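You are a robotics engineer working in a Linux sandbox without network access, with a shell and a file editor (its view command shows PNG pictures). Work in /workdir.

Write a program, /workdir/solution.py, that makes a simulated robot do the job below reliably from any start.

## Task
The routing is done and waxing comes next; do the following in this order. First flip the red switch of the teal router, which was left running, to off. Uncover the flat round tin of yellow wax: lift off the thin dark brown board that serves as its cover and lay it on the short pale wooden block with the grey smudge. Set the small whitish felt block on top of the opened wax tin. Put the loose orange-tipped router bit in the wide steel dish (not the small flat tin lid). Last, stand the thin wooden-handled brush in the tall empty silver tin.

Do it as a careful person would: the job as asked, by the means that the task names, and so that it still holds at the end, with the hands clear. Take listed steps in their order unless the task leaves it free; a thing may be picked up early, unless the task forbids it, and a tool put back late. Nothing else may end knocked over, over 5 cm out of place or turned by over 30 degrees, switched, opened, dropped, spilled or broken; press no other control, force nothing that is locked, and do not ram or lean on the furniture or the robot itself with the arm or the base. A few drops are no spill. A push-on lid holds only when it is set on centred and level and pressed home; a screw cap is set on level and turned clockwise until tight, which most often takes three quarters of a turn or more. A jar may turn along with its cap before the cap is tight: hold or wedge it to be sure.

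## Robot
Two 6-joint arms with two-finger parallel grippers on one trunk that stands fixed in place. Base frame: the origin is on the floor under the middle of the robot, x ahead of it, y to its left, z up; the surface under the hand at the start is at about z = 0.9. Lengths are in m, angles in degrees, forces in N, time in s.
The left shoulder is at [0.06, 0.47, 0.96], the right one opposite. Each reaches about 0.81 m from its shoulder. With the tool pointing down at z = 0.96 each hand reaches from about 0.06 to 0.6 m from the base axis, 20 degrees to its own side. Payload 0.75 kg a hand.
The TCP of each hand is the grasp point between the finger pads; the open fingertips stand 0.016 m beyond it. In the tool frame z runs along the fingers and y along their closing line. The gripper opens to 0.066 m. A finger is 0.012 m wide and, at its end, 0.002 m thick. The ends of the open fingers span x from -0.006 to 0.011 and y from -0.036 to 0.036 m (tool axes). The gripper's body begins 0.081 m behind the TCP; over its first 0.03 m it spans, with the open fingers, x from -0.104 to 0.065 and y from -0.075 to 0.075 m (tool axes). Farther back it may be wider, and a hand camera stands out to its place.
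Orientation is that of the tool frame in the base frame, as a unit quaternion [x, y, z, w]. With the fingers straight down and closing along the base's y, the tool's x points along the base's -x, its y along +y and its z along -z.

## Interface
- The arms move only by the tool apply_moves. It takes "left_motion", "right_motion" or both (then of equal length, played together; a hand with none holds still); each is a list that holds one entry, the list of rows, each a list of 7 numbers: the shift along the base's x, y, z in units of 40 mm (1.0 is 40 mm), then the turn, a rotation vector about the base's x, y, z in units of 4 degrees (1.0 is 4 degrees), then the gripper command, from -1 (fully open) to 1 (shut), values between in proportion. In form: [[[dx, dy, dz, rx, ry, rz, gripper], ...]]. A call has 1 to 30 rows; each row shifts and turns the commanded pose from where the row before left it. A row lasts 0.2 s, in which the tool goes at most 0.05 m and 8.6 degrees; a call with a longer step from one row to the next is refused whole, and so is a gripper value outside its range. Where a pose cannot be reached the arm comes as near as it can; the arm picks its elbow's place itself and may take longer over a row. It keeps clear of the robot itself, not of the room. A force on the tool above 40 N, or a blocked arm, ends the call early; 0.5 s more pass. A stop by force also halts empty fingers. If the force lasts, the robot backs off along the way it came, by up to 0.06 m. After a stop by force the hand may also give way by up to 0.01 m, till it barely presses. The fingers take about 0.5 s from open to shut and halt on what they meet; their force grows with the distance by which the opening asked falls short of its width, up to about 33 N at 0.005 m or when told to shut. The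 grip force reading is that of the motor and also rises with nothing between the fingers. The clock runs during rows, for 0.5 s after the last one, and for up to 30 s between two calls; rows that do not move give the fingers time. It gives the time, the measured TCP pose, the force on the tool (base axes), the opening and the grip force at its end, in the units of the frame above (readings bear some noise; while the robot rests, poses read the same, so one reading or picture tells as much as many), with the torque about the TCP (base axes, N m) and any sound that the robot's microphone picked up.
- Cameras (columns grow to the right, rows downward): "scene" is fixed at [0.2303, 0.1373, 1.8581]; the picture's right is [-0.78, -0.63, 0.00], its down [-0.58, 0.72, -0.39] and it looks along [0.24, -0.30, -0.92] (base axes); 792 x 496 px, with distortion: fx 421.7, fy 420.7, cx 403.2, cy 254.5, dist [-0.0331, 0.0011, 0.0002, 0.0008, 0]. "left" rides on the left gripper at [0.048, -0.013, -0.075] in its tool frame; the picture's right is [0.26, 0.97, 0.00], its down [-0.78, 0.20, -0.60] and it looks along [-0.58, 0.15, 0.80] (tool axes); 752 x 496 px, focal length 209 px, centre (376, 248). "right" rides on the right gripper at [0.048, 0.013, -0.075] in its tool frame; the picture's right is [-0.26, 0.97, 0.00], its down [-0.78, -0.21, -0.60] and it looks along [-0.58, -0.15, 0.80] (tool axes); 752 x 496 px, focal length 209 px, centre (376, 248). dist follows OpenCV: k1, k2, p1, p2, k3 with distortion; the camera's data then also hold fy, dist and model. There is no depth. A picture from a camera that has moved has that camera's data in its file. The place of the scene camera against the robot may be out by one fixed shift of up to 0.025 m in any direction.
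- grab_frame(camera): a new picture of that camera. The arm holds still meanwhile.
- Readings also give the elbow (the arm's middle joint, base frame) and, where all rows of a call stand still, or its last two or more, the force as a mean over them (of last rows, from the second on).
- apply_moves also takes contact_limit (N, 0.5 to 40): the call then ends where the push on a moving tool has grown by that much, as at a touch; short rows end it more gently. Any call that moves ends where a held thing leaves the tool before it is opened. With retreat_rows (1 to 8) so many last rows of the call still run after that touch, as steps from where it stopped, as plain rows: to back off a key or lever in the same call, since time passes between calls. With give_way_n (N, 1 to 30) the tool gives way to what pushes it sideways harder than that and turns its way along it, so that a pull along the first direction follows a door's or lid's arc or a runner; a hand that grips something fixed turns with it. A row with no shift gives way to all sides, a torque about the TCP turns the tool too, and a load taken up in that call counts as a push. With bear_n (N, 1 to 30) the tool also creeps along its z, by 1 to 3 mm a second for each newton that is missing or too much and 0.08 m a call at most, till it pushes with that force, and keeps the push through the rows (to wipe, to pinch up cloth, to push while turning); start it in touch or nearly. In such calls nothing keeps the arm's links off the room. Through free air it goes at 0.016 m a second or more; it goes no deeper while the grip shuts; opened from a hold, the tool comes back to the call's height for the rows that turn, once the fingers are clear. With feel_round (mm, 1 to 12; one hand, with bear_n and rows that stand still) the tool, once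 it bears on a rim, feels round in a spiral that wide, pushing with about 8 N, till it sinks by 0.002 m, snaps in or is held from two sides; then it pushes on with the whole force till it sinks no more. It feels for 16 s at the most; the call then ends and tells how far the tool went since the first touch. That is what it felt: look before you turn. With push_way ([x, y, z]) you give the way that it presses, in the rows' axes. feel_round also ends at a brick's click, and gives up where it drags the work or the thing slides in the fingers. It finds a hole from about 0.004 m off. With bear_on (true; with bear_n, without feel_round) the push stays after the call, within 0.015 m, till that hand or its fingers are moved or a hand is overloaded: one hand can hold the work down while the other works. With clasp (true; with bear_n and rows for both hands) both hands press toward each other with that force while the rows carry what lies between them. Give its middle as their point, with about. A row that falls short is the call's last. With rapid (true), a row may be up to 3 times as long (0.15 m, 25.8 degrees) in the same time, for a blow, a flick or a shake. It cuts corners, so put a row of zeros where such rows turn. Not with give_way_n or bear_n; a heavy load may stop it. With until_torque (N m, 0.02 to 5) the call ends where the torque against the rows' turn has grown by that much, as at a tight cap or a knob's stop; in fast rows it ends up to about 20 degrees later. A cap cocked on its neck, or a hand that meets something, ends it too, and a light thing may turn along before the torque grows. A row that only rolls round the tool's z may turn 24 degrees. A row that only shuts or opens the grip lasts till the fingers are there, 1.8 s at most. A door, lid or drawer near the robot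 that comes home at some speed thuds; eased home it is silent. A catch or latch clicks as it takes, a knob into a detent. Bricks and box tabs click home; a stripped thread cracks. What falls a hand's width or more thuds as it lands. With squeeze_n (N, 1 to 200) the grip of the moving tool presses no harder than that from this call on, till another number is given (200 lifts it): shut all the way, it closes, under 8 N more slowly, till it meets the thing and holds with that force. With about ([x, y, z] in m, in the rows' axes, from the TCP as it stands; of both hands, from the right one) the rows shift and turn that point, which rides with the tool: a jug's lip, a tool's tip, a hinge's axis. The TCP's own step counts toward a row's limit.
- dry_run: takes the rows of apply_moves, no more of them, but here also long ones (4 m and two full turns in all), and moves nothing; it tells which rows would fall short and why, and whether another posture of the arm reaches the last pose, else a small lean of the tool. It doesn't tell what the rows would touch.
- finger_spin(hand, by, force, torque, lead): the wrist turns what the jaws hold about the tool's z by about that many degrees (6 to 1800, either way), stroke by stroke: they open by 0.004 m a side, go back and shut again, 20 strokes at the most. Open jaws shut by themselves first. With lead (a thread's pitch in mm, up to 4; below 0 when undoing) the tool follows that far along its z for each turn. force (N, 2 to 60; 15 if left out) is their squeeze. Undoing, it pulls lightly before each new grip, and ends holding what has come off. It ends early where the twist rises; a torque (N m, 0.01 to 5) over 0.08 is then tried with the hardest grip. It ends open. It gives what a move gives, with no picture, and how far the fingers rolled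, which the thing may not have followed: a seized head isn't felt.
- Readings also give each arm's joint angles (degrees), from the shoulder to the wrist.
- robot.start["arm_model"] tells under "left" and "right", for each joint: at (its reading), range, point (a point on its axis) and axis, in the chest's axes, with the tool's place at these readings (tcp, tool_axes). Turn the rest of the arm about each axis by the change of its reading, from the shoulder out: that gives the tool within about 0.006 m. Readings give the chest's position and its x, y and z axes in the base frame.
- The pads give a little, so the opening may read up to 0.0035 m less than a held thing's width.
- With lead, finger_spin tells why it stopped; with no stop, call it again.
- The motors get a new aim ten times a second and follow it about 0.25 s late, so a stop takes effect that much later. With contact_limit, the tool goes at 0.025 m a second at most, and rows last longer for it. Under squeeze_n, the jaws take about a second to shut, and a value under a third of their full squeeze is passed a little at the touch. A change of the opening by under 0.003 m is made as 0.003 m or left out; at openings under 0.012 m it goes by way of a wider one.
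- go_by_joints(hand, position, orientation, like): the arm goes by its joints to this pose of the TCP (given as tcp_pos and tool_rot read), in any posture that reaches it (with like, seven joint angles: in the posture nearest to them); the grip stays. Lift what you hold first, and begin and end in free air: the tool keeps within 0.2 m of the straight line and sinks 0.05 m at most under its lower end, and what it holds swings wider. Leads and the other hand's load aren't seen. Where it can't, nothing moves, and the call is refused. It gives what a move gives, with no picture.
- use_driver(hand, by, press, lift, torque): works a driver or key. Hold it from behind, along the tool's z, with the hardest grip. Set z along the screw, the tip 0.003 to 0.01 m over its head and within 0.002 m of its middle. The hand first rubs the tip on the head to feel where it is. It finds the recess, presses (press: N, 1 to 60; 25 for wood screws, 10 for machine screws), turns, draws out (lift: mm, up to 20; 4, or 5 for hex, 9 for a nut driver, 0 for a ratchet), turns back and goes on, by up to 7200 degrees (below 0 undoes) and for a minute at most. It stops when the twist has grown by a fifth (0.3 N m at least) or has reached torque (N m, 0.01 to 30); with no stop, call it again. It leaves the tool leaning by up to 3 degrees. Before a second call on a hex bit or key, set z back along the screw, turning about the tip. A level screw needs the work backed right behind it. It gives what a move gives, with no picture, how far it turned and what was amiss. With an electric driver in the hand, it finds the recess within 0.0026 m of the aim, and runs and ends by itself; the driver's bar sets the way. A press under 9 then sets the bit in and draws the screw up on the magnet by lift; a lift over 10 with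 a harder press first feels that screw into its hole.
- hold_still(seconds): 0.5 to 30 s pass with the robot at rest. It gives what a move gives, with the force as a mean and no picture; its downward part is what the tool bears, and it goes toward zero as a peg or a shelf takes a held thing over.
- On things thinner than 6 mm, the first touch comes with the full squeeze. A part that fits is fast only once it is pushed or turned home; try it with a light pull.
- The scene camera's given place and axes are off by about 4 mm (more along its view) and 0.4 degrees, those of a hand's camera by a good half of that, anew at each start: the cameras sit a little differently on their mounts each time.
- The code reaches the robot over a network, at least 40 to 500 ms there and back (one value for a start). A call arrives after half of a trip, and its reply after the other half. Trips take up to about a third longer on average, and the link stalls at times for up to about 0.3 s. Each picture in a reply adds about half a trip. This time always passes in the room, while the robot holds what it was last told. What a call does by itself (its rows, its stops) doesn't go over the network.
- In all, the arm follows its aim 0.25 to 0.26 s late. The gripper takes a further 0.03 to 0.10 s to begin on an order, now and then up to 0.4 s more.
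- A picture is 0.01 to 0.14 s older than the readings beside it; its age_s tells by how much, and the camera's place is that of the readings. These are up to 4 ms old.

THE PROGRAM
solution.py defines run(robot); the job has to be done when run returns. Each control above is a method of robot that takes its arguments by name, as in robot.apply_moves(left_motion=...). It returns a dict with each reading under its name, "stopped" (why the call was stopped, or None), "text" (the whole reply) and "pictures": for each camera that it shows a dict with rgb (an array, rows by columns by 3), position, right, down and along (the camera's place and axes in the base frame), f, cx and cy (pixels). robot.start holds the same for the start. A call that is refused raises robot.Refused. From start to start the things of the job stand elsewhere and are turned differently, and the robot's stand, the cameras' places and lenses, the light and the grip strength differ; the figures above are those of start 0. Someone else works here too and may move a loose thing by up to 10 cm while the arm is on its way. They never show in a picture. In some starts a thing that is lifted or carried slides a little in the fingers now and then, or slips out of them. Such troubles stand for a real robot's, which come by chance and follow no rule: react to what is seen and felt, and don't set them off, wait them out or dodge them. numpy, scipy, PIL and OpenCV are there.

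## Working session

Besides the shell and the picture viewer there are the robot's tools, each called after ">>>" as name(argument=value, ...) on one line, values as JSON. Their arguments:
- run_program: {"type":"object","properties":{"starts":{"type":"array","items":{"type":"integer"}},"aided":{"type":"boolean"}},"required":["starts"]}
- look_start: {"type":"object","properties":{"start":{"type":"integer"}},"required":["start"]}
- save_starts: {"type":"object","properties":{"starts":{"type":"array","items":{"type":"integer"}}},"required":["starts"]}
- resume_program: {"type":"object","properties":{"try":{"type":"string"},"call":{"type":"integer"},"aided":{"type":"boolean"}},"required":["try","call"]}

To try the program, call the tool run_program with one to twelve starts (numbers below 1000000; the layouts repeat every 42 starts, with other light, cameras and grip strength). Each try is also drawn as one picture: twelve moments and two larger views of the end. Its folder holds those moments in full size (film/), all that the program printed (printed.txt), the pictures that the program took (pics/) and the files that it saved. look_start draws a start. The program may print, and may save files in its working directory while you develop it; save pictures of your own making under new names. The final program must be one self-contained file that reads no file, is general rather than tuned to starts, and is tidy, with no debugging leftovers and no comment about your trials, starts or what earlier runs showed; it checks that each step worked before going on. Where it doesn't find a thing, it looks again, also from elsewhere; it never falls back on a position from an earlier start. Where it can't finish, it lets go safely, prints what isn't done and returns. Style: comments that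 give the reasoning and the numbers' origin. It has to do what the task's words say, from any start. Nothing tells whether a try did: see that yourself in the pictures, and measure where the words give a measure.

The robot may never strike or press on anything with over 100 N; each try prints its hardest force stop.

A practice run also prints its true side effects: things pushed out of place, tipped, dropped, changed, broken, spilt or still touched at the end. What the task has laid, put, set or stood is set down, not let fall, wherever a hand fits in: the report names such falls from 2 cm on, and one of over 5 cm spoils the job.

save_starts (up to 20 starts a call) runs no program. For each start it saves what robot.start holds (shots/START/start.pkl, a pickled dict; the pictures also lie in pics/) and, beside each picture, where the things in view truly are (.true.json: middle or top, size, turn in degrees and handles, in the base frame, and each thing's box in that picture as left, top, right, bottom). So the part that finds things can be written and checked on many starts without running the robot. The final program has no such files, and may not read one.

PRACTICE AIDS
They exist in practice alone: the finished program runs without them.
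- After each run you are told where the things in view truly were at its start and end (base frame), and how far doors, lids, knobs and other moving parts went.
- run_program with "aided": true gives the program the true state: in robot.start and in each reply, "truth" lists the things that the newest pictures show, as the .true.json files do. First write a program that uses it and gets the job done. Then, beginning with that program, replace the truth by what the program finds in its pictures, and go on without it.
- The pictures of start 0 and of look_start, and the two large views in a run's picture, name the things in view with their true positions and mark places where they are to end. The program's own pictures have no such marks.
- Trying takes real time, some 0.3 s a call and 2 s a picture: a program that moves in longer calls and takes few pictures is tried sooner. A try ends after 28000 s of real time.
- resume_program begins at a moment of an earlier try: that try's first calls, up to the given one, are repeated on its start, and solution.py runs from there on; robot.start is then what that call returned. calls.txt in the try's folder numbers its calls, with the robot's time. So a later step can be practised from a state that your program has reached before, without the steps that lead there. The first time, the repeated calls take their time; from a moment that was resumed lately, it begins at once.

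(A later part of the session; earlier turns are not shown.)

```bash
cd /workdir; mkdir -p v; cat > mont.py <<'E'
import pickle,numpy as np,cv2,sys
def load(s): return pickle.load(open(f'shots/{s}/start.pkl','rb'))
if __name__=='__main__':
    for k in range(0,40,4):
        ims=[]
        for s in range(k,k+4):
            im=load(s)['pictures']['scene']['rgb'][:,:,::-1].copy()
            im=cv2.copyMakeBorder(im,0,max(0,520-im.shape[0]),0,max(0,820-im.shape[1]),cv2.BORDER_CONSTANT)[:520,:820]
            im=np.ascontiguousarray(im)
            cv2.putText(im,str(s),(5,25),0,0.8,(0,255,0),2)
            ims.append(im)
        cv2.imwrite(f'v/m{k}.png',np.vstack([np.hstack(ims[:2]),np.hstack(ims[2:])]))
    for s in range(40):
        d=load(s); p=d['pictures']['scene']
        print(s,p['position'],p['along'],p['f'],p['rgb'].shape,d['left_tcp_pos'],d['right_tcp_pos'],d['pictures']['left']['f'],d['pictures']['left']['rgb'].shape, d['arm_model']['left']['point'][1])
E
python3 mont.py
```

```text
0 [0.2303 0.1373 1.8581] [ 0.2433 -0.3014 -0.9219] 421.7 (496, 792, 3) [0.279, 0.0849, 1.1698] [0.2929, -0.1994, 1.1723] 209.4 (496, 752, 3) [0.06, 0.47, 0.0]
1 [ 0.3413 -0.1746  2.3123] [ 0.0858  0.0574 -0.9947] 615.6 (496, 792, 3) [0.2581, 0.1331, 1.1716] [0.2554, -0.1378, 1.1712] 209.4 (496, 752, 3) [0.06, 0.47, 0.0]
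2 [0.2195 0.4031 2.28  ] [ 0.2212 -0.3565 -0.9077] 660.9 (496, 792, 3) [0.3008, 0.4702, 1.1689] [0.2637, -0.1223, 1.1713] 209.4 (496, 752, 3) [0.06, 0.47, 0.0]
3 [0.3662 0.2227 1.9941] [ 0.0793 -0.2873 -0.9546] 575.0 (496, 792, 3) [0.3008, 0.4699, 1.1667] [0.2641, -0.12, 1.1719] 209.4 (496, 752, 3) [0.06, 0.47, 0.0]
4 [0.393  0.0936 2.0876] [ 0.0173 -0.1593 -0.9871] 560.2 (496, 792, 3) [0.2561, 0.6555, 1.1646] [0.2602, -0.1279, 1.1713] 209.4 (496, 752, 3) [0.06, 0.47, 0.0]
5 [0.2678 0.2794 1.9884] [ 0.0638 -0.3638 -0.9293] 570.9 (496, 792, 3) [0.3006, 0.47, 1.1686] [0.2942, -0.1971, 1.1725] 209.4 (496, 752, 3) [0.06, 0.47, 0.0]
6 [0.2949 0.0682 2.0348] [ 0.1554 -0.1358 -0.9785] 486.5 (496, 792, 3) [0.3002, 0.4698, 1.1699] [0.2572, -0.1346, 1.1718] 209.4 (496, 752, 3) [0.06, 0.47, 0.0]
7 [0.3586 0.2709 1.9899] [ 0.0846 -0.3626 -0.9281] 489.2 (496, 792, 3) [0.3006, 0.4698, 1.1716] [0.3072, -0.1779, 1.172] 209.4 (496, 752, 3) [0.06, 0.47, 0.0]
8 [ 0.1013 -0.1725  1.9887] [ 0.3223  0.1097 -0.9402] 660.9 (496, 792, 3) [0.3009, 0.4696, 1.1676] [0.2995, -0.1897, 1.1719] 209.4 (496, 752, 3) [0.06, 0.47, 0.0]
9 [0.1602 0.0692 2.3118] [ 0.2312 -0.0712 -0.9703] 660.9 (496, 792, 3) [0.268, 0.1113, 1.1715] [0.2669, -0.1137, 1.1713] 209.4 (496, 752, 3) [0.06, 0.47, 0.0]
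10 [0.4426 0.021  1.9508] [-0.0255 -0.12   -0.9924] 559.8 (496, 792, 3) [0.2689, 0.1108, 1.1718] [0.2639, -0.1206, 1.1712] 209.4 (496, 752, 3) [0.06, 0.47, 0.0]
11 [ 0.3113 -0.1804  1.9737] [ 0.1065  0.0887 -0.9903] 458.6 (496, 792, 3) [0.3008, 0.4702, 1.171] [0.2532, -0.1415, 1.1723] 209.4 (496, 752, 3) [0.06, 0.47, 0.0]
12 [ 0.2885 -0.1304  1.9855] [ 0.1429  0.0922 -0.9854] 573.7 (496, 792, 3) [0.3006, 0.4702, 1.1672] [0.2674, -0.1134, 1.1718] 209.4 (496, 752, 3) [0.06, 0.47, 0.0]
13 [0.3696 0.0462 1.978 ] [-0.0187 -0.0038 -0.9998] 594.1 (496, 792, 3) [0.3046, 0.181, 1.1722] [0.3005, -0.4703, 1.1585] 209.4 (496, 752, 3) [0.06, 0.47, 0.0]
14 [0.2887 0.2982 1.9018] [ 0.0645 -0.4137 -0.9081] 499.9 (496, 792, 3) [0.2724, 0.1014, 1.1712] [0.2564, -0.1358, 1.1714] 209.4 (496, 752, 3) [0.06, 0.47, 0.0]
15 [ 0.3773 -0.0445  1.9415] [ 0.1383 -0.0543 -0.9889] 494.7 (496, 792, 3) [0.2793, 0.0864, 1.1717] [0.2557, -0.1369, 1.1715] 209.4 (496, 752, 3) [0.06, 0.47, 0.0]
16 [ 0.3337 -0.1073  1.908 ] [-0.0161  0.0703 -0.9974] 509.2 (496, 792, 3) [0.3049, 0.1806, 1.1716] [0.2698, -0.1072, 1.1715] 209.4 (496, 752, 3) [0.06, 0.47, 0.0]
17 [ 0.39   -0.0043  2.0172] [ 0.1152 -0.0646 -0.9912] 537.1 (496, 792, 3) [0.3003, 0.4704, 1.1675] [0.266, -0.1156, 1.172] 209.4 (496, 752, 3) [0.06, 0.47, 0.0]
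18 [0.2948 0.0706 1.997 ] [ 0.1936 -0.1151 -0.9743] 493.0 (496, 792, 3) [0.3003, 0.4701, 1.1717] [0.2596, -0.1306, 1.1713] 209.4 (496, 752, 3) [0.06, 0.47, 0.0]
19 [ 0.4357 -0.0798  1.9453] [ 0.1044  0.009  -0.9945] 467.1 (496, 792, 3) [0.2565, 0.1368, 1.1716] [0.2665, -0.1151, 1.1719] 209.4 (496, 752, 3) [0.06, 0.47, 0.0]
20 [ 0.3951 -0.311   2.0167] [ 0.0593  0.3095 -0.949 ] 644.4 (496, 792, 3) [0.253, 0.142, 1.1714] [0.3007, -0.4703, 1.1584] 209.4 (496, 752, 3) [0.06, 0.47, 0.0]
21 [ 0.3732 -0.3046  1.9982] [ 0.0741  0.2919 -0.9536] 543.2 (496, 792, 3) [0.3003, 0.1892, 1.1923] [0.3001, -0.4702, 1.1588] 209.4 (496, 752, 3) [0.06, 0.47, 0.0]
22 [ 0.3398 -0.2965  1.9662] [ 0.1147  0.2155 -0.9697] 660.9 (496, 792, 3) [0.3004, 0.4703, 1.17] [0.2922, -0.2013, 1.1724] 209.4 (496, 752, 3) [0.06, 0.47, 0.0]
23 [ 0.31   -0.0871  1.9797] [ 0.1174 -0.0243 -0.9928] 459.8 (496, 792, 3) [0.2648, 0.1189, 1.171] [0.2528, -0.1426, 1.1718] 209.4 (496, 752, 3) [0.06, 0.47, 0.0]
24 [ 0.3102 -0.3388  1.9471] [ 0.0493  0.2652 -0.9629] 520.1 (496, 792, 3) [0.2653, 0.1191, 1.1719] [0.268, -0.1125, 1.1712] 209.4 (496, 752, 3) [0.06, 0.47, 0.0]
25 [0.374  0.3672 1.8986] [ 0.0239 -0.3558 -0.9343] 519.4 (496, 792, 3) [0.307, 0.1789, 1.1714] [0.2695, -0.1074, 1.171] 209.4 (496, 752, 3) [0.06, 0.47, 0.0]
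26 [ 0.2448 -0.3425  2.3076] [ 0.1572  0.1828 -0.9705] 660.9 (496, 792, 3) [0.3002, 0.47, 1.1675] [0.2862, -0.208, 1.1722] 209.4 (496, 752, 3) [0.06, 0.47, 0.0]
27 [ 0.3287 -0.02    1.9444] [ 0.208  -0.0487 -0.9769] 584.5 (496, 792, 3) [0.2725, 0.1009, 1.1708] [0.2673, -0.1137, 1.1715] 209.4 (496, 752, 3) [0.06, 0.47, 0.0]
28 [0.2874 0.1    1.9787] [ 0.1665 -0.2091 -0.9636] 632.8 (496, 792, 3) [0.2674, 0.1131, 1.1712] [0.2943, -0.197, 1.172] 209.4 (496, 752, 3) [0.06, 0.47, 0.0]
29 [0.0711 0.1932 2.2719] [ 0.2935 -0.1292 -0.9472] 660.9 (496, 792, 3) [0.2587, 0.1321, 1.1721] [0.275, -0.0919, 1.1709] 209.4 (496, 752, 3) [0.06, 0.47, 0.0]
30 [ 0.4034 -0.0447  1.9948] [ 0.1113  0.0049 -0.9938] 566.0 (496, 792, 3) [0.3065, 0.1786, 1.1716] [0.3006, -0.4697, 1.1582] 209.4 (496, 752, 3) [0.06, 0.47, 0.0]
31 [ 0.2586 -0.2494  1.9182] [ 0.152   0.1938 -0.9692] 539.1 (496, 792, 3) [0.268, 0.1123, 1.1719] [0.2616, -0.126, 1.1713] 209.4 (496, 752, 3) [0.06, 0.47, 0.0]
32 [ 0.3363 -0.1901  1.9505] [ 0.1141  0.1789 -0.9772] 593.1 (496, 792, 3) [0.3001, 0.4702, 1.1692] [0.2986, -0.1913, 1.1722] 209.4 (496, 752, 3) [0.06, 0.47, 0.0]
33 [ 0.2052 -0.3377  1.9081] [ 0.1785  0.3096 -0.9339] 596.0 (496, 792, 3) [0.2706, 0.1053, 1.1711] [0.2536, -0.1412, 1.1719] 209.4 (496, 752, 3) [0.06, 0.47, 0.0]
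34 [0.2281 0.137  2.1377] [ 0.24   -0.0811 -0.9674] 628.1 (496, 792, 3) [0.2253, 0.6831, 1.1652] [0.3003, -0.4701, 1.1585] 209.4 (496, 752, 3) [0.06, 0.47, 0.0]
35 [ 0.332  -0.0654  2.3119] [ 0.0507  0.0404 -0.9979] 629.1 (496, 792, 3) [0.265, 0.1187, 1.1713] [0.263, -0.1228, 1.1717] 209.4 (496, 752, 3) [0.06, 0.47, 0.0]
36 [0.3483 0.1329 2.149 ] [ 0.0394 -0.0944 -0.9948] 660.9 (496, 792, 3) [0.2262, 0.6823, 1.1631] [0.3006, -0.47, 1.1587] 209.4 (496, 752, 3) [0.06, 0.47, 0.0]
37 [ 0.3591 -0.0471  1.9426] [ 0.0905 -0.096  -0.9913] 520.6 (496, 792, 3) [0.2649, 0.1192, 1.1722] [0.2675, -0.1128, 1.1707] 209.4 (496, 752, 3) [0.06, 0.47, 0.0]
38 [0.2151 0.4302 2.0091] [ 0.3167 -0.3989 -0.8606] 597.2 (496, 792, 3) [0.2591, 0.6515, 1.1625] [0.2552, -0.138, 1.1715] 209.4 (496, 752, 3) [0.06, 0.47, 0.0]
39 [0.3806 0.0677 1.9599] [ 0.0907 -0.1872 -0.9781] 474.7 (496, 792, 3) [0.2708, 0.1053, 1.1706] [0.3005, -0.4706, 1.1582] 209.4 (496, 752, 3) [0.06, 0.47, 0.0]
```

View /workdir/v/m0.png

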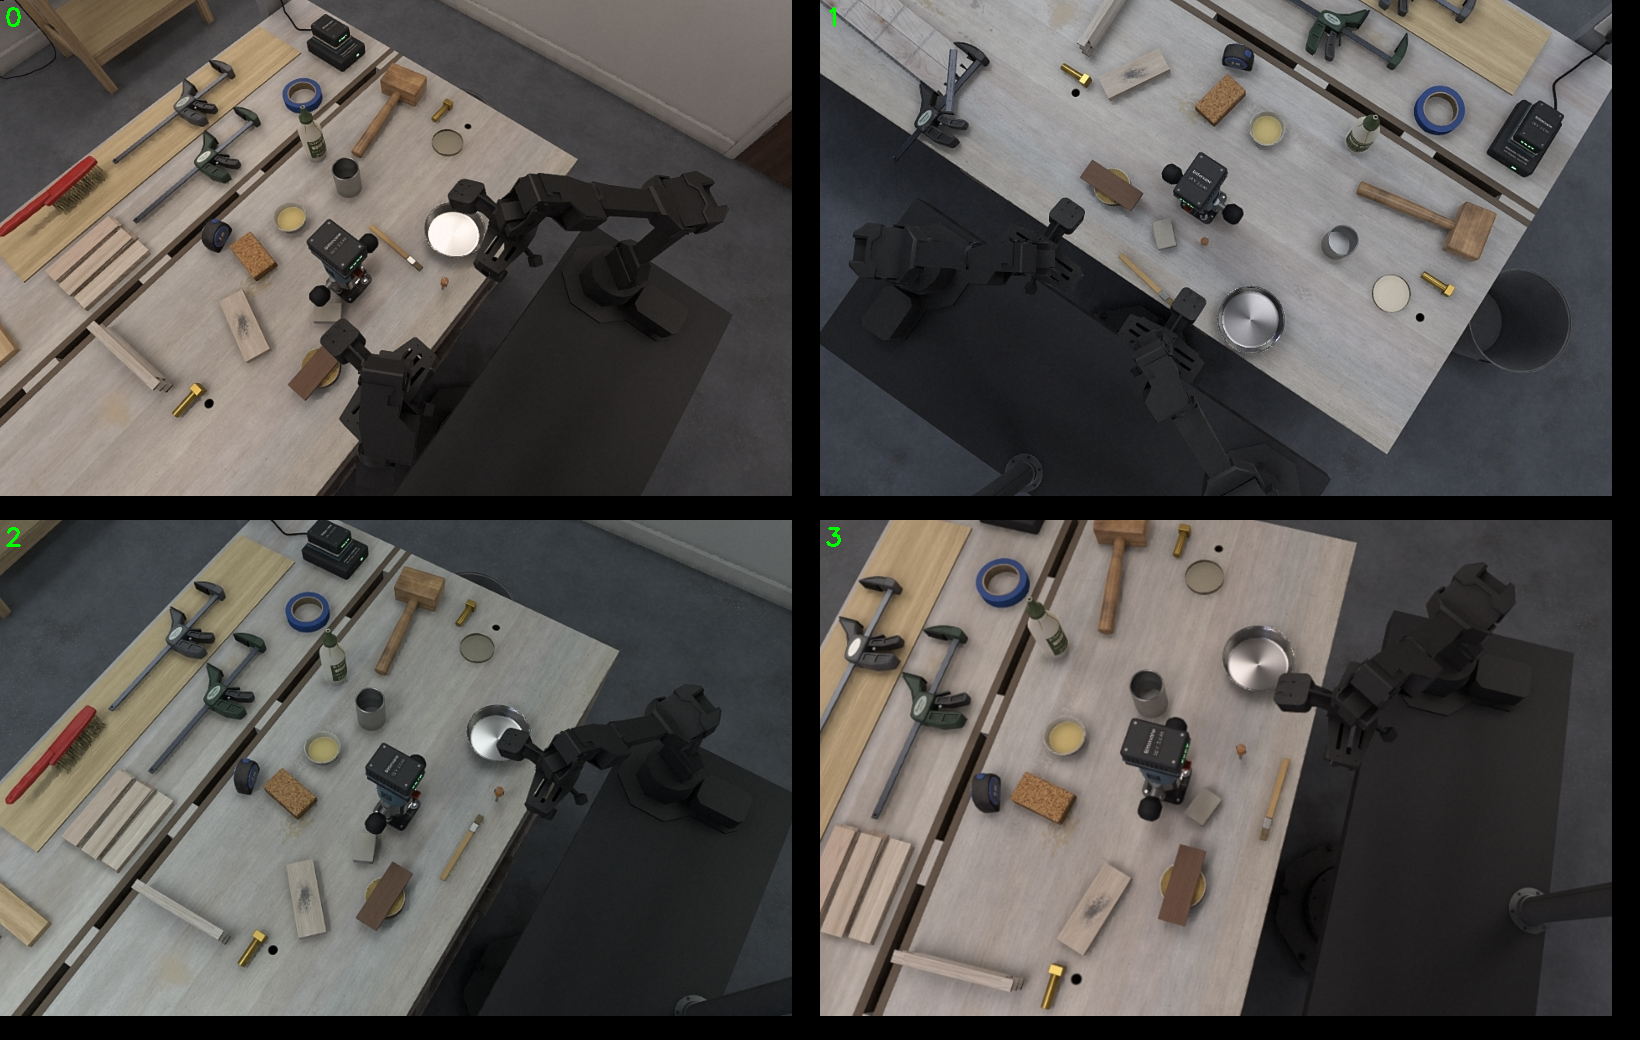

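```bash
cd /workdir; cat > zoom.py <<'E'
import pickle,numpy as np,cv2,sys,json
from mont import load
name=sys.argv[1]; cam=sys.argv[2]; half=int(sys.argv[3]); sc=int(sys.argv[4]); ss=eval(sys.argv[5]); ncol=int(sys.argv[6])
ims=[]
for s in ss:
    im=load(s)['pictures'][cam]['rgb'][:,:,::-1]
    t={x['name']:x for x in json.load(open(f'shots/{s}/pics/000_{cam}.true.json'))['things']}
    if name not in t: continue
    b=t[name]['box']; cx,cy=(b[0]+b[2])//2,(b[1]+b[3])//2
    im=cv2.copyMakeBorder(np.ascontiguousarray(im),half,half,half,half,cv2.BORDER_CONSTANT)
    c=im[cy:cy+2*half,cx:cx+2*half]
    c=cv2.resize(c,None,fx=sc,fy=sc,interpolation=cv2.INTER_CUBIC)
    cv2.putText(c,str(s),(5,20),0,0.6,(0,255,0),2)
    ims.append(c)
while len(ims)%ncol: ims.append(ims[0]*0)
cv2.imwrite('v/z.png',np.vstack([np.hstack(ims[i:i+ncol]) for i in range(0,len(ims),ncol)]))
E
python3 zoom.py 'router switch' scene 50 4 '[0,1,2,3,8,9,11,22,29,31,33,38]' 4
```

```text
(no output)
```

View /workdir/v/z.png

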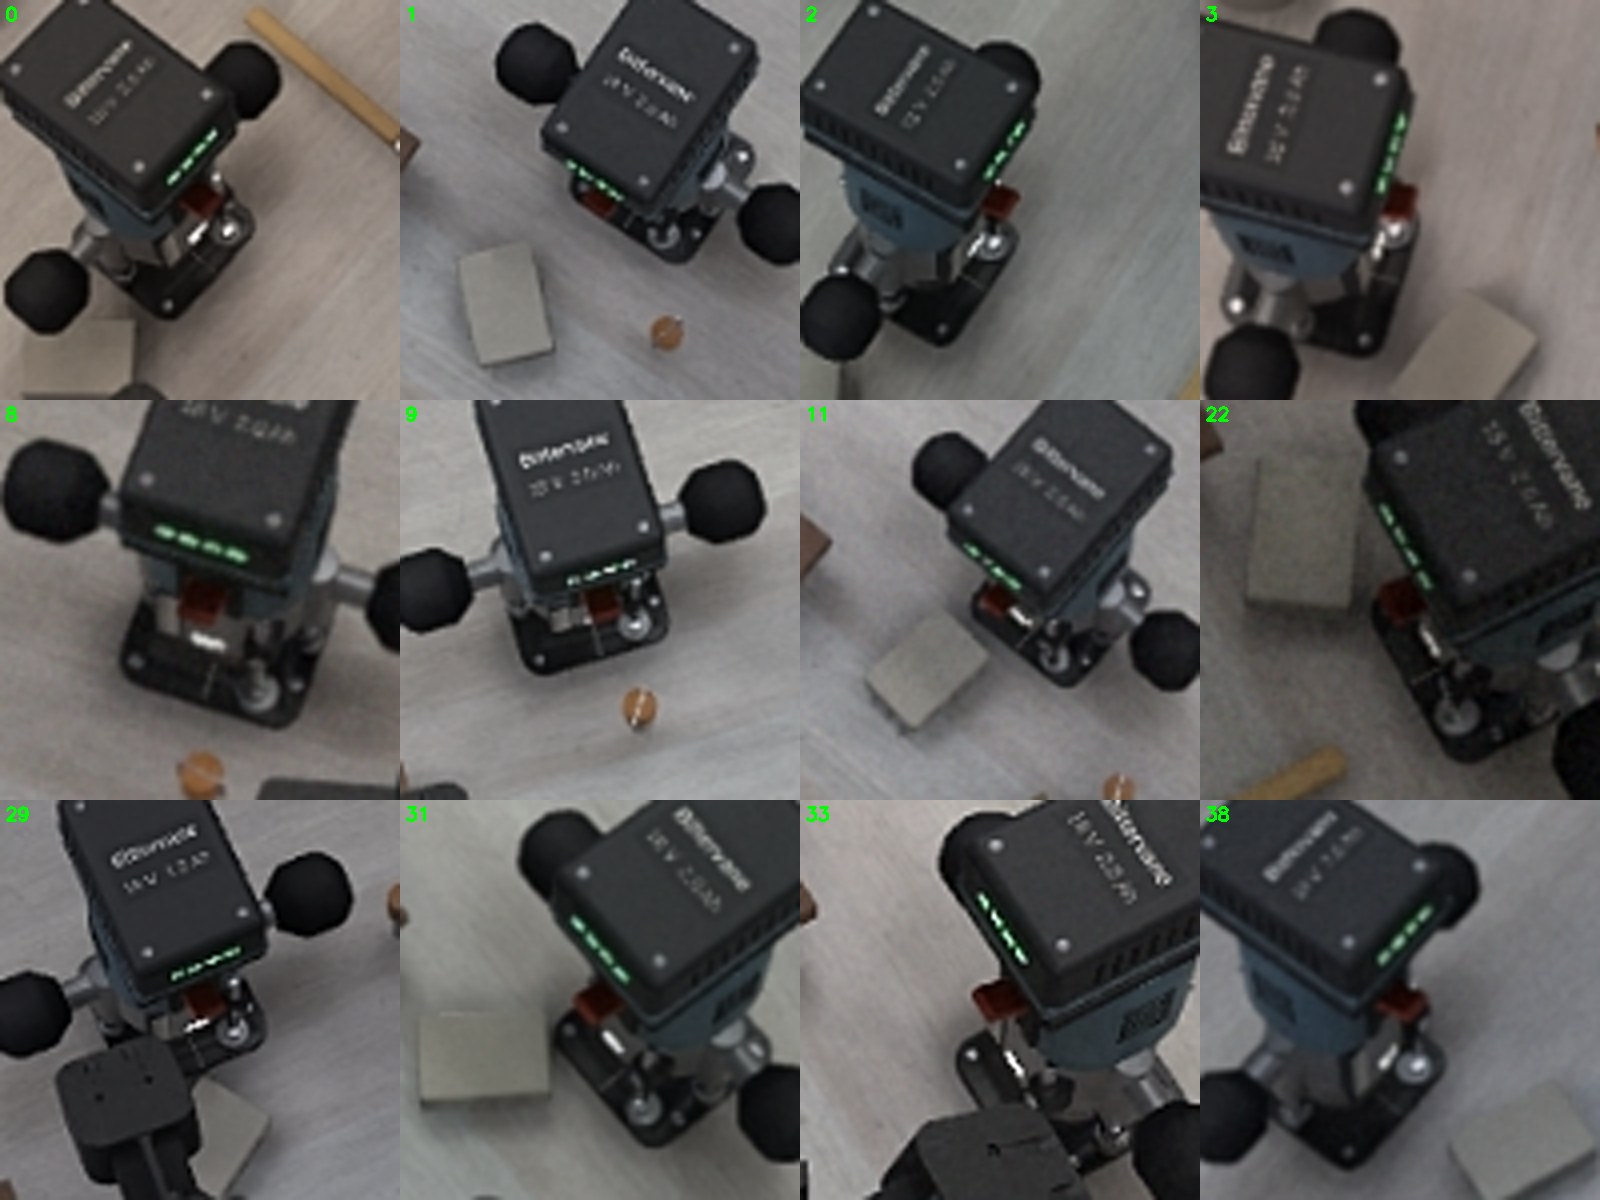

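```bash
cd /workdir; python3 zoom.py 'glue brush' scene 60 3 '[0,2,3,8,9,11,22,31,33,38,20,12]' 4; cp v/z.png v/z1.png;  python3 zoom.py 'widest router bit' right 40 5 '[0,2,3,7,8,12,15,22]' 4; cp v/z.png v/z2.png
```

```text
(no output)
```

View /workdir/v/z1.png

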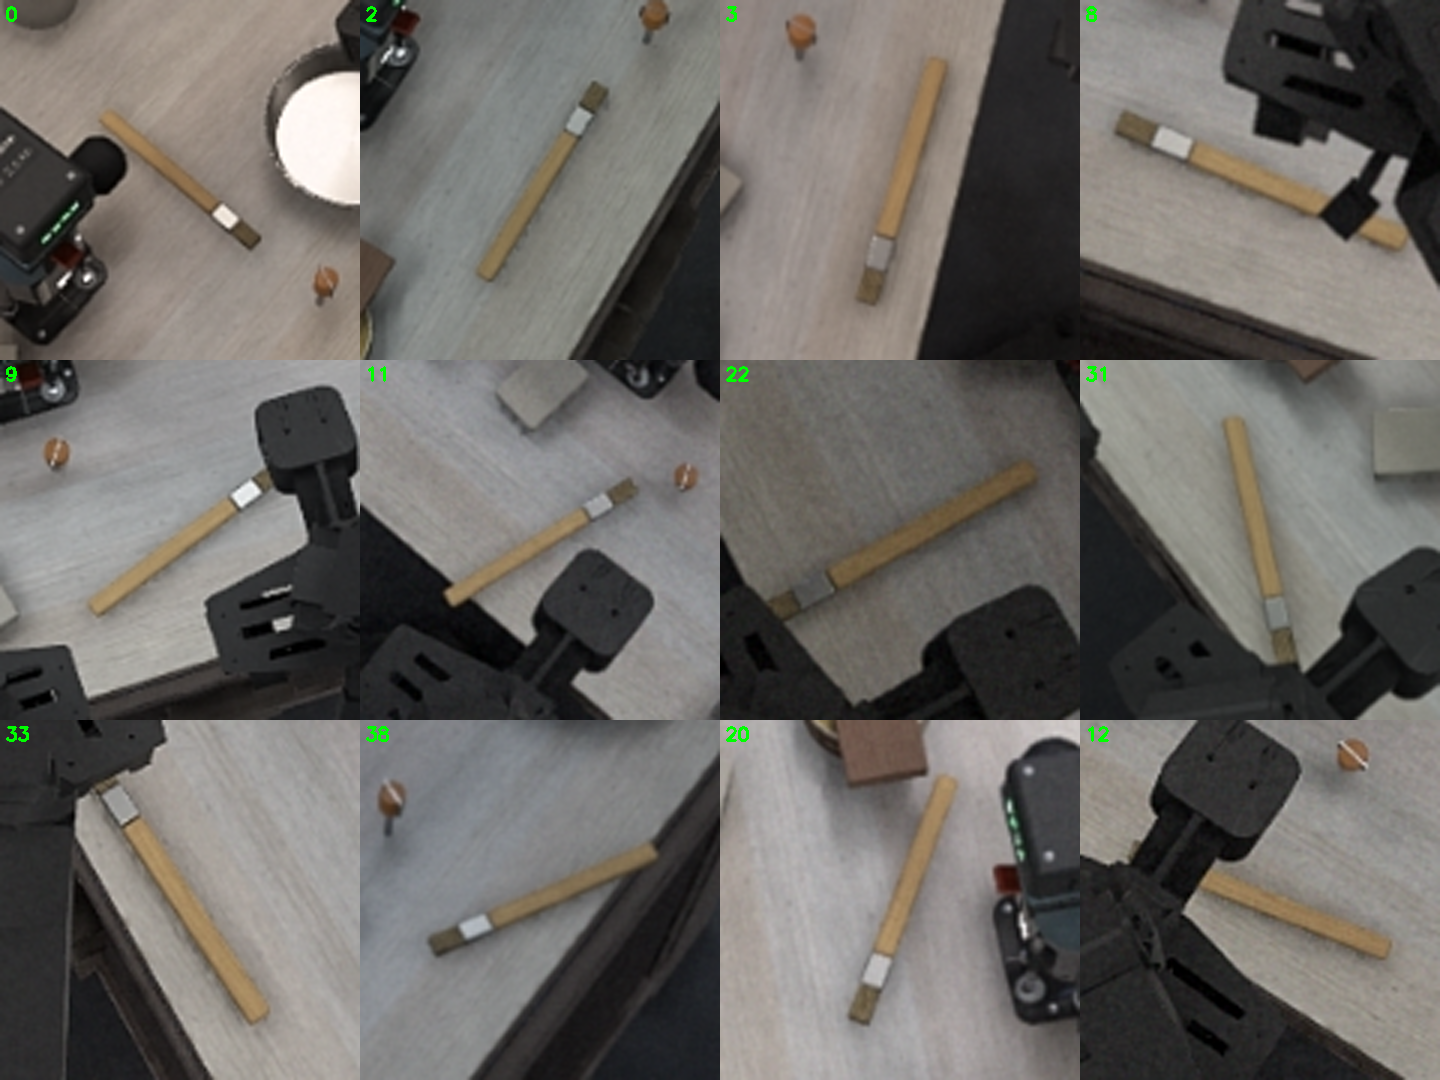

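View /workdir/v/z2.png

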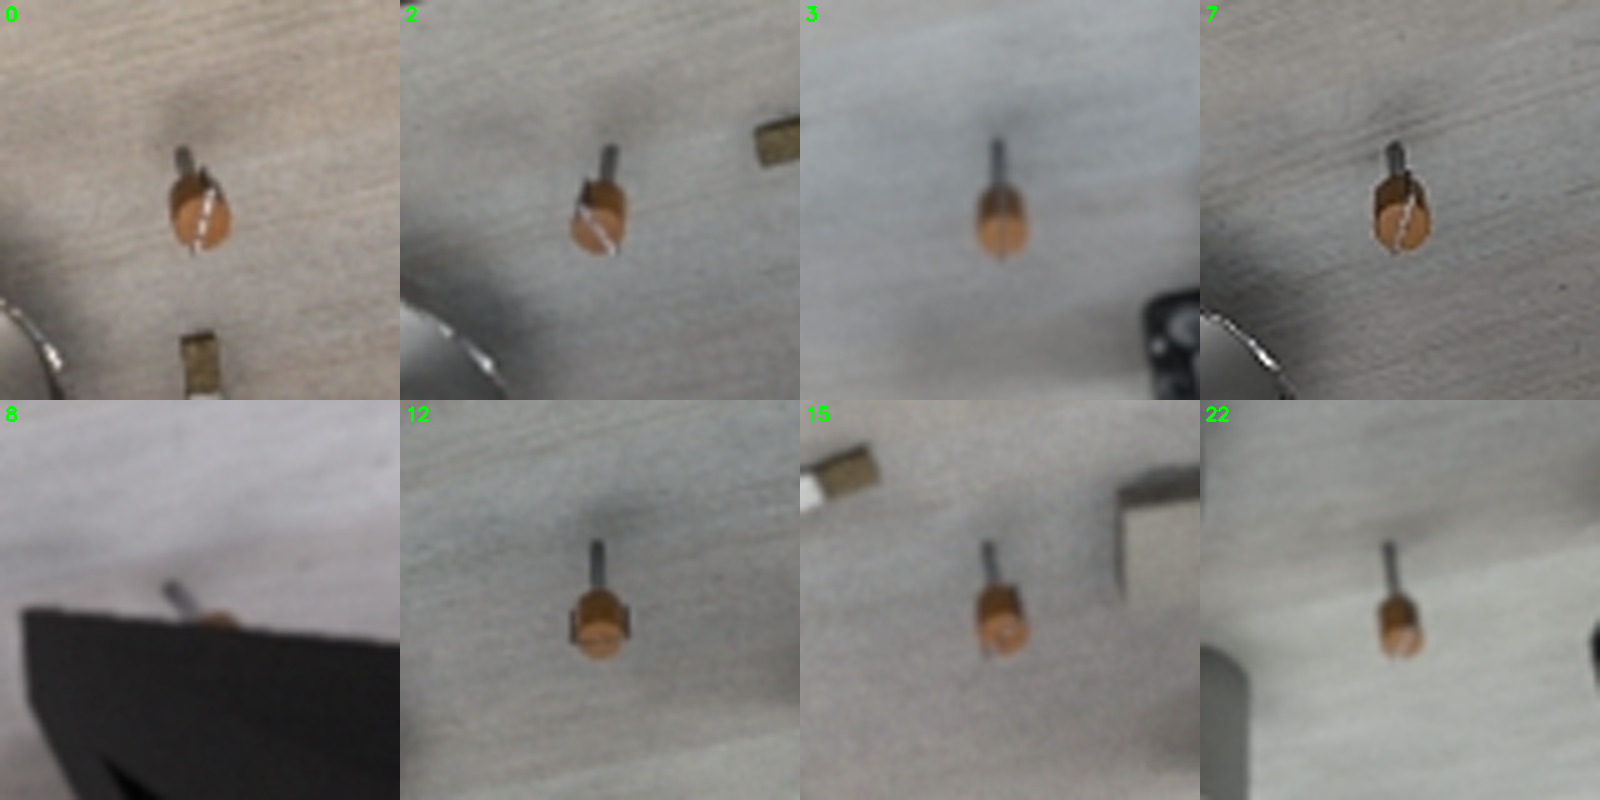

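```bash
cd /workdir; cat > geo.py <<'E'
import numpy as np, json, pickle, cv2
from scipy.spatial.transform import Rotation as Rot
from scipy.optimize import least_squares
def load(s): return pickle.load(open(f'shots/{s}/start.pkl','rb'))
def camRT(p): 
    R=np.array([p['right'],p['down'],p['along']],float).T
    u,_,vt=np.linalg.svd(R); return u@vt,np.array(p['position'],float)
def proj(p,R,t,X):
    c=(np.atleast_2d(X)-t)@R
    x,y=c[:,0]/c[:,2],c[:,1]/c[:,2]
    if 'dist' in p:
        k1,k2,p1,p2,k3=p['dist']; r2=x*x+y*y; k=1+k1*r2+k2*r2*r2+k3*r2**3
        x,y=x*k+2*p1*x*y+p2*(r2+2*x*x),y*k+p1*(r2+2*y*y)+2*p2*x*y
    return np.c_[p['f']*x+p['cx'],p.get('fy',p['f'])*y+p['cy']]
def pts(x,round_=False):
    s=np.array(x['size'])/2
    if round_:
        a=np.linspace(0,2*np.pi,48,endpoint=False)
        P=np.array([[s[0]*np.cos(b),s[1]*np.sin(b),z*s[2]] for b in a for z in(-1,1)])
    else: P=np.array([[i,j,k] for i in(-1,1) for j in(-1,1) for k in(-1,1)])*s
    return Rot.from_euler('z',x['yaw'],degrees=True).apply(P)+x['centre']
USE={'walnut scrap':0,'maple offcut':0,'hard felt block':0,'open wax tin':1,'brush tin':1,'glue brush':0,'widest router bit':1,'steel parts dish':1}
def fit(p,things,use=USE,prior=0.02,verbose=False):
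    R0,t0=camRT(p); H,W=(496,792 if 'dist' in p else 752)
    T=[x for x in things if x['name'] in use and 'box' in x and x.get('tilt',0)==0]
    def res(v,split=False):
        R=Rot.from_rotvec(v[3:]).as_matrix()@R0; t=t0+v[:3]; r=[]
        for x in T:
            uv=proj(p,R,t,pts(x,use[x['name']])); b=np.array(x['box'],float)
            e=np.r_[uv.min(0),uv.max(0)]-b
            ok=np.array([b[0]>1,b[1]>1,b[2]<W-2,b[3]<H-2]); 
            r.append(e*ok)
        if split: return {x['name']:np.round(e,1) for x,e in zip(T,r)}
        return np.r_[np.concatenate(r),v[:3]/prior*0.5]
    if len(T)<2: return None
    o=least_squares(res,np.zeros(6),loss='soft_l1',f_scale=0.7)
    if verbose: print(res(o.x,True))
    return o.x,np.sqrt(np.mean(o.fun**2)),len(T)
if __name__=='__main__':
    np.set_printoptions(precision=1,suppress=True,linewidth=200)
    for s in range(40):
        d=load(s); o=f'{s:2d}'
        for c in('scene','left','right'):
            th=json.load(open(f'shots/{s}/pics/000_{c}.true.json'))['things']
            r=fit(d['pictures'][c],th,verbose=s<1)
            if r: o+=f' | {c} {r[0][:3]*1000} {np.degrees(r[0][3:])} rms {r[1]:.1f} n{r[2]}'
        print(o)
E
python3 geo.py
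```

```text
{'walnut scrap': array([ -0.2, -12.8,  11.9,  -0.1]), 'maple offcut': array([ 0.4,  0.2, -0.2,  0.3]), 'hard felt block': array([-1.1,  0.3,  0.9, -0.4]), 'open wax tin': array([0. , 0.1, 0.1, 0.3]), 'widest router bit': array([-1.1, -0.5, -0.2,  2.3]), 'steel parts dish': array([-0.4, -0.3,  0.1,  5.1]), 'glue brush': array([-0.7, -1.8,  0.4, -0. ]), 'brush tin': array([ 0.2, -0. ,  0.2,  0. ])}
{'walnut scrap': array([-0.1,  0.3, -0.7, -0.3]), 'maple offcut': array([-0.4, -0.7,  0.2,  0.2]), 'hard felt block': array([-0.6, -0.5,  0.6,  2. ]), 'open wax tin': array([-2.1, -0.5,  0.7,  0.3]), 'widest router bit': array([-0.4, -2.7,  4.2,  1.6]), 'steel parts dish': array([-0.1, -0.9, 19.9, 54.5])}
{'walnut scrap': array([-14.8,  -0.6,  -0.3,  21.3]), 'maple offcut': array([-33.4, -39.3,  26.3,  12.2]), 'open wax tin': array([-4. , -0.2,  0.6, 26. ]), 'widest router bit': array([-2.3, -2.3,  2.2,  0.6]), 'steel parts dish': array([ 0.3, -6.5, -0.7,  1.8]), 'glue brush': array([ 0.3, -0.3,  1. ,  0.9]), 'brush tin': array([-0.1, -0.6,  1.2, -0.3])}
 0 | scene [  2.1 -14.1  -5.9] [ 0.1 -0.5  0.1] rms 3.1 n8 | left [ 9.7 12.2  6. ] [ 2.1  4.1 -4.4] rms 11.2 n6 | right [-15.5  -8.2  -6.5] [ 5.3 -1.2  3.1] rms 12.6 n7
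 1 | scene [  4.5 -13.5  -2.5] [ 0.  -0.2 -0.1] rms 0.8 n8 | left [-12.   26.1 -19.5] [ 0.7 -5.7 -2. ] rms 12.0 n7 | right [-18.9  -0.6 -13.1] [ 2.6 -4.3  0.6] rms 18.6 n7
 2 | scene [-4.9 -7.5 -5.1] [ 0.7 -1.3  0.2] rms 0.9 n8 | left [ -35.3  156.3 -109.7] [-15.8  -6.7  -5.6] rms 14.9 n4 | right [-4.1 -1.2  8.1] [-0.   0.2 -1. ] rms 15.6 n6
 3 | scene [-1.9 -3.8  2.8] [ 0.9  0.4 -0.2] rms 1.4 n8 | left [-6.   5.5 34.8] [ 2.2 -0.7  2.5] rms 1.2 n3 | right [ -3.4 -18.5   2.2] [ 1.3 -1.   2.4] rms 13.1 n7
 4 | scene [-7.2 -5.8 -8.9] [-0.1  0.5 -0.2] rms 1.2 n8 | left [-108.    27.8  291.5] [16.3 -3.7  2.5] rms 9.9 n4 | right [ -2.  -15.5  -4.7] [-0.3 -2.7  0.4] rms 14.3 n5
 5 | scene [-4.1 -6.2  2.3] [ 0.2  0.6 -0.4] rms 2.7 n8 | left [-3.1 -4.8 15.7] [1.6 1.3 2.3] rms 5.0 n3 | right [  4.3 -11.2  -0.8] [-1.5  2.3  5.2] rms 16.7 n8
 6 | scene [  6.3 -14.2  -3.4] [ 0.2  0.7 -0.4] rms 1.0 n8 | left [-225.8   10.9  -45.4] [ 12.7 -33.8   1.5] rms 4.7 n3 | right [-0.5 -8.6  1.7] [-0.1  1.8  0. ] rms 12.9 n6
 7 | scene [-0.3  2.9  2.1] [ 0.4 -0.7  0.3] rms 1.2 n8 | left [66.8  3.1 49. ] [ 4.4  6.1 -4.1] rms 17.7 n4 | right [-7.9  1.9  1.6] [ 5.6  0.3 -1.7] rms 10.8 n8
 8 | scene [-4.1  8.6  3.4] [-0.2 -0.1  0. ] rms 1.8 n8 | left [ 1.6 -2.7 13.7] [-0.5  0.3  0.2] rms 2.6 n4 | right [-0.8 -1.1  3.1] [-2.1 -0.8  1.5] rms 3.5 n7
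 9 | scene [10.4 -0.4 -6.7] [ 0.7  0.6 -0.3] rms 2.0 n8 | left [-4.8  4.7  2.1] [-0.2  0.5  0.1] rms 8.1 n7 | right [ 5.2  0.3 -3.7] [-2.4 -1.2 -1.6] rms 18.5 n7
10 | scene [ 4.2 -2.7  0.6] [ 0.6  0.1 -0.1] rms 3.1 n8 | left [ 5.9 -7.7  2.9] [-2.6  1.5  5.7] rms 10.7 n8 | right [ 2.4  3.9 -1.5] [-1.8 -0.9 -1.3] rms 2.6 n7
11 | scene [ 32.7 -23.3   3.8] [1.2 1.5 0.3] rms 0.6 n8 | left [207.4 -15.3 150.9] [11.1 21.4 -8.6] rms 12.1 n4 | right [-6.9  1.  -5.3] [0.9 0.3 1.3] rms 4.8 n5
12 | scene [-12.1 -13.7  -6.8] [ 0.1  0.4 -0.2] rms 1.0 n8 | left [-27.3   9.3 -22.4] [-4.2 -1.  -4.4] rms 4.6 n3 | right [-3.5  1.4  0.3] [-0.8 -2.6 -1.3] rms 13.8 n8
13 | scene [ -6.1 -20.8  -3.8] [0.6 0.8 0.3] rms 1.6 n8 | left [-2.4 -8.7  0.7] [ 0.4 -1.3 -0.3] rms 15.0 n7 | right [130.8   4.5 139.8] [-8.1 13.2 13.3] rms 10.2 n2
14 | scene [ 11.2 -13.6   3.5] [-0.   0.   0.1] rms 4.4 n8 | left [-1.3 15.5  1.8] [ 0.2  1.9 -5.6] rms 13.4 n8 | right [ -0.9 -15.7   2.1] [-0.6  0.6  2.5] rms 12.6 n7
15 | scene [ 7.9 10.1 -1.6] [ 0.3  0.5 -0.1] rms 0.9 n8 | left [ 4.1  3.8 -2.9] [ 3.3 -1.3  0.8] rms 8.3 n6 | right [  5.6 -42.8  55.8] [4.5 8.7 2.4] rms 10.0 n6
16 | scene [23.7 11.9  3.5] [ 0.2  0.6 -0.3] rms 1.6 n8 | left [4.4 0.7 0.1] [0.1 3.2 1.2] rms 4.2 n6 | right [-3.6 -2.6  1.8] [ 2.   1.5 -1.9] rms 2.3 n7
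17 | scene [26.  -8.9 -3.8] [ 0.7  0.7 -0.1] rms 1.2 n8 | left [ -14.   100.9 -176.8] [-17.6 -12.5  -3.7] rms 21.5 n4 | right [-24.4  -9.1  -6.9] [ 0.2 -2.4  1.5] rms 7.6 n6
18 | scene [  3.8 -24.   -1.1] [-0.2 -0.2 -0. ] rms 0.8 n8 | left [22.3 -0.4 42.1] [-1.   1.8 -3.7] rms 13.1 n5 | right [ -2.3 -25.9  25.3] [2.3 4.8 1.7] rms 14.8 n6
19 | scene [-14.8 -14.  -15.7] [ 0.6 -0.3  0.6] rms 1.1 n8 | left [ 2.   7.  -3.2] [ 2.  -1.  -4.7] rms 18.1 n6 | right [  2.8 -13.6  18.9] [-0.4  0.6 -0.1] rms 12.5 n5
20 | scene [ -3.7 -28.  -11.4] [0.6 0.1 0.1] rms 1.0 n8 | left [-3.5 -3.6  2. ] [-1.3  0.6 -0.3] rms 14.0 n6 | right [-31.9 -17.3 114.2] [-2.2  3.9 -5.7] rms 10.7 n4
21 | scene [ -7.9 -11.2  -1.5] [0.2 0.2 0.6] rms 0.8 n8 | left [-3.3  6.8  1.1] [ 0.6 -2.5 -1.9] rms 9.7 n7 | right [ 97.8  -2.4 177.6] [-13.4  13.7   9.9] rms 10.6 n3
22 | scene [-11.3  19.6   6.6] [-0.3 -0.7 -0.2] rms 1.3 n8 | left [-31.9  18.9 102.5] [ 6.  -6.  -9.2] rms 11.2 n4 | right [-11.   -6.8  -3.9] [3.1 0.5 1. ] rms 14.2 n7
23 | scene [13.7 -7.3 -3.2] [0.  0.3 0.2] rms 0.8 n8 | left [-3.6 -7.7  1.5] [-0.2 -0.4  2.9] rms 15.4 n8 | right [-3.2  0.7 -4.6] [-0.4 -2.3 -2.7] rms 14.8 n8
24 | scene [11.3  4.2 -6.2] [-0.3 -0.4  0.3] rms 0.9 n8 | left [ 6.3 -2.8  9.1] [0.6 1.8 1.3] rms 14.4 n8 | right [-0.6 -3.9  7.7] [ 2.3  2.4 -0.5] rms 17.1 n8
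25 | scene [22.9 -1.5  4.3] [1.2 1.1 0.2] rms 1.7 n8 | left [ 1.1 -7.1  4.2] [-2.5  2.  -0.4] rms 10.2 n7 | right [  4.3 -19.1   6.8] [2.3 4.3 1.6] rms 8.9 n6
26 | scene [-2.3  7.1 -3.8] [-0.4 -0.9  0. ] rms 4.6 n8 | left [93.8 17.2 66.8] [ 4.1  6.5 -6.4] rms 7.4 n4 | right [-3.9 -0.4 -7.3] [-2.6 -1.6  1.5] rms 13.9 n7
27 | scene [  2.4 -14.2  -3.8] [-0.2 -0.3  0.3] rms 1.1 n8 | left [-2.6  0.5  0.7] [-0.  -0.4  0.4] rms 10.6 n7 | right [-3.   6.2  1.4] [ 0.3 -1.4 -4.1] rms 9.6 n7
28 | scene [  5.6 -20.6   1.5] [ 0.2 -0.1  0.1] rms 1.3 n8 | left [-3.6  5.3  6.2] [-1.7  1.9 -0.3] rms 6.8 n7 | right [-2.9  3.9 -5.4] [-3.5 -3.7 -0.2] rms 8.2 n7
29 | scene [8.9 9.8 1.3] [ 0.1 -0.  -0.4] rms 5.4 n8 | left [ 4.3 -2.5  3.2] [ 1.9  0.4 -2.8] rms 5.2 n7 | right [-2.2  5.4 -4.9] [-2.1 -2.1 -2.4] rms 14.0 n8
30 | scene [-16.6  -2.9  -3.1] [ 0.1  0.1 -0.3] rms 1.3 n8 | left [ 0.3 -1.   0.2] [1.6 0.6 0.5] rms 12.5 n7 | right [-234.   373.8    5.3] [-28.6 -12.3 -26.2] rms 21.6 n3
31 | scene [9.3 8.2 0.7] [ 0.4  0.2 -0.3] rms 0.9 n8 | left [ -0.2 -10.2  -2.4] [-0.9 -1.4  5.8] rms 4.5 n7 | right [-9.8 -6.2 -2.3] [ 1.3 -2.1  2.6] rms 11.9 n6
32 | scene [15.   6.9 -8.5] [-0.3 -0.3  0.1] rms 4.0 n8 | left [75.1  1.4 79.8] [ 6.   8.3 -7.2] rms 17.9 n4 | right [-6.2  3.8 -5.6] [ 0.4 -3.1  0.1] rms 7.6 n8
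33 | scene [-17.4   5.5   1.1] [-0.6 -0.1 -0.1] rms 2.1 n8 | left [-3.3 -5.6  0.4] [-0.1 -0.8  1.9] rms 9.5 n7 | right [ 7.2 -2.1  0.2] [-0.1  1.4 -3.8] rms 19.5 n8
34 | scene [ 4.7  1.9 -5.2] [-0.5 -0.6 -0.5] rms 1.0 n8 | left [ -8.6  43.2 -68.4] [-5.1 -2.9 -1.7] rms 13.5 n2 | right [  6.6 144.9 171. ] [-26.    5.4   0.1] rms 8.7 n2
35 | scene [13.4 -7.   3.6] [ 0.4  0.7 -0.2] rms 0.8 n8 | left [-3.3  6.  -0.1] [-0.5  1.1 -3.7] rms 16.3 n7 | right [ 4.   3.2 -2.7] [ 0.4 -0.5 -2.7] rms 16.2 n7
36 | scene [3.2 3.  0.1] [ 0.2 -0.5 -0.1] rms 0.9 n8 | left [ -3.3 360.   -7.2] [ -7.5  -0.6 -12.8] rms 11.9 n2 | right [ 15.6 -17.2  75.4] [-7.6  3.4  3.2] rms 15.9 n4
37 | scene [  6.1  -5.4 -18. ] [ 0.1 -1.1 -0.2] rms 0.7 n8 | left [10.2 -8.7 -3.2] [5.1 0.7 1.5] rms 9.1 n6 | right [-7.9  8.9  7.2] [ 3.  -1.7 -3. ] rms 15.1 n7
38 | scene [-8.1 -6.4 -1.3] [ 0.  -0.4 -0.1] rms 1.3 n8 | right [ -4.7 -13.7   1.5] [ 2.9 -0.5 -3.8] rms 11.1 n5
39 | scene [-12.7  -2.    4.6] [-0.6 -0.2  0. ] rms 0.8 n8 | left [-1.6 -1.1  0.3] [ 1.  -0.3 -1.7] rms 7.2 n6 | right [ 64.9 -17.7  79.2] [-3.   5.8  4.3] rms 9.0 n5
```

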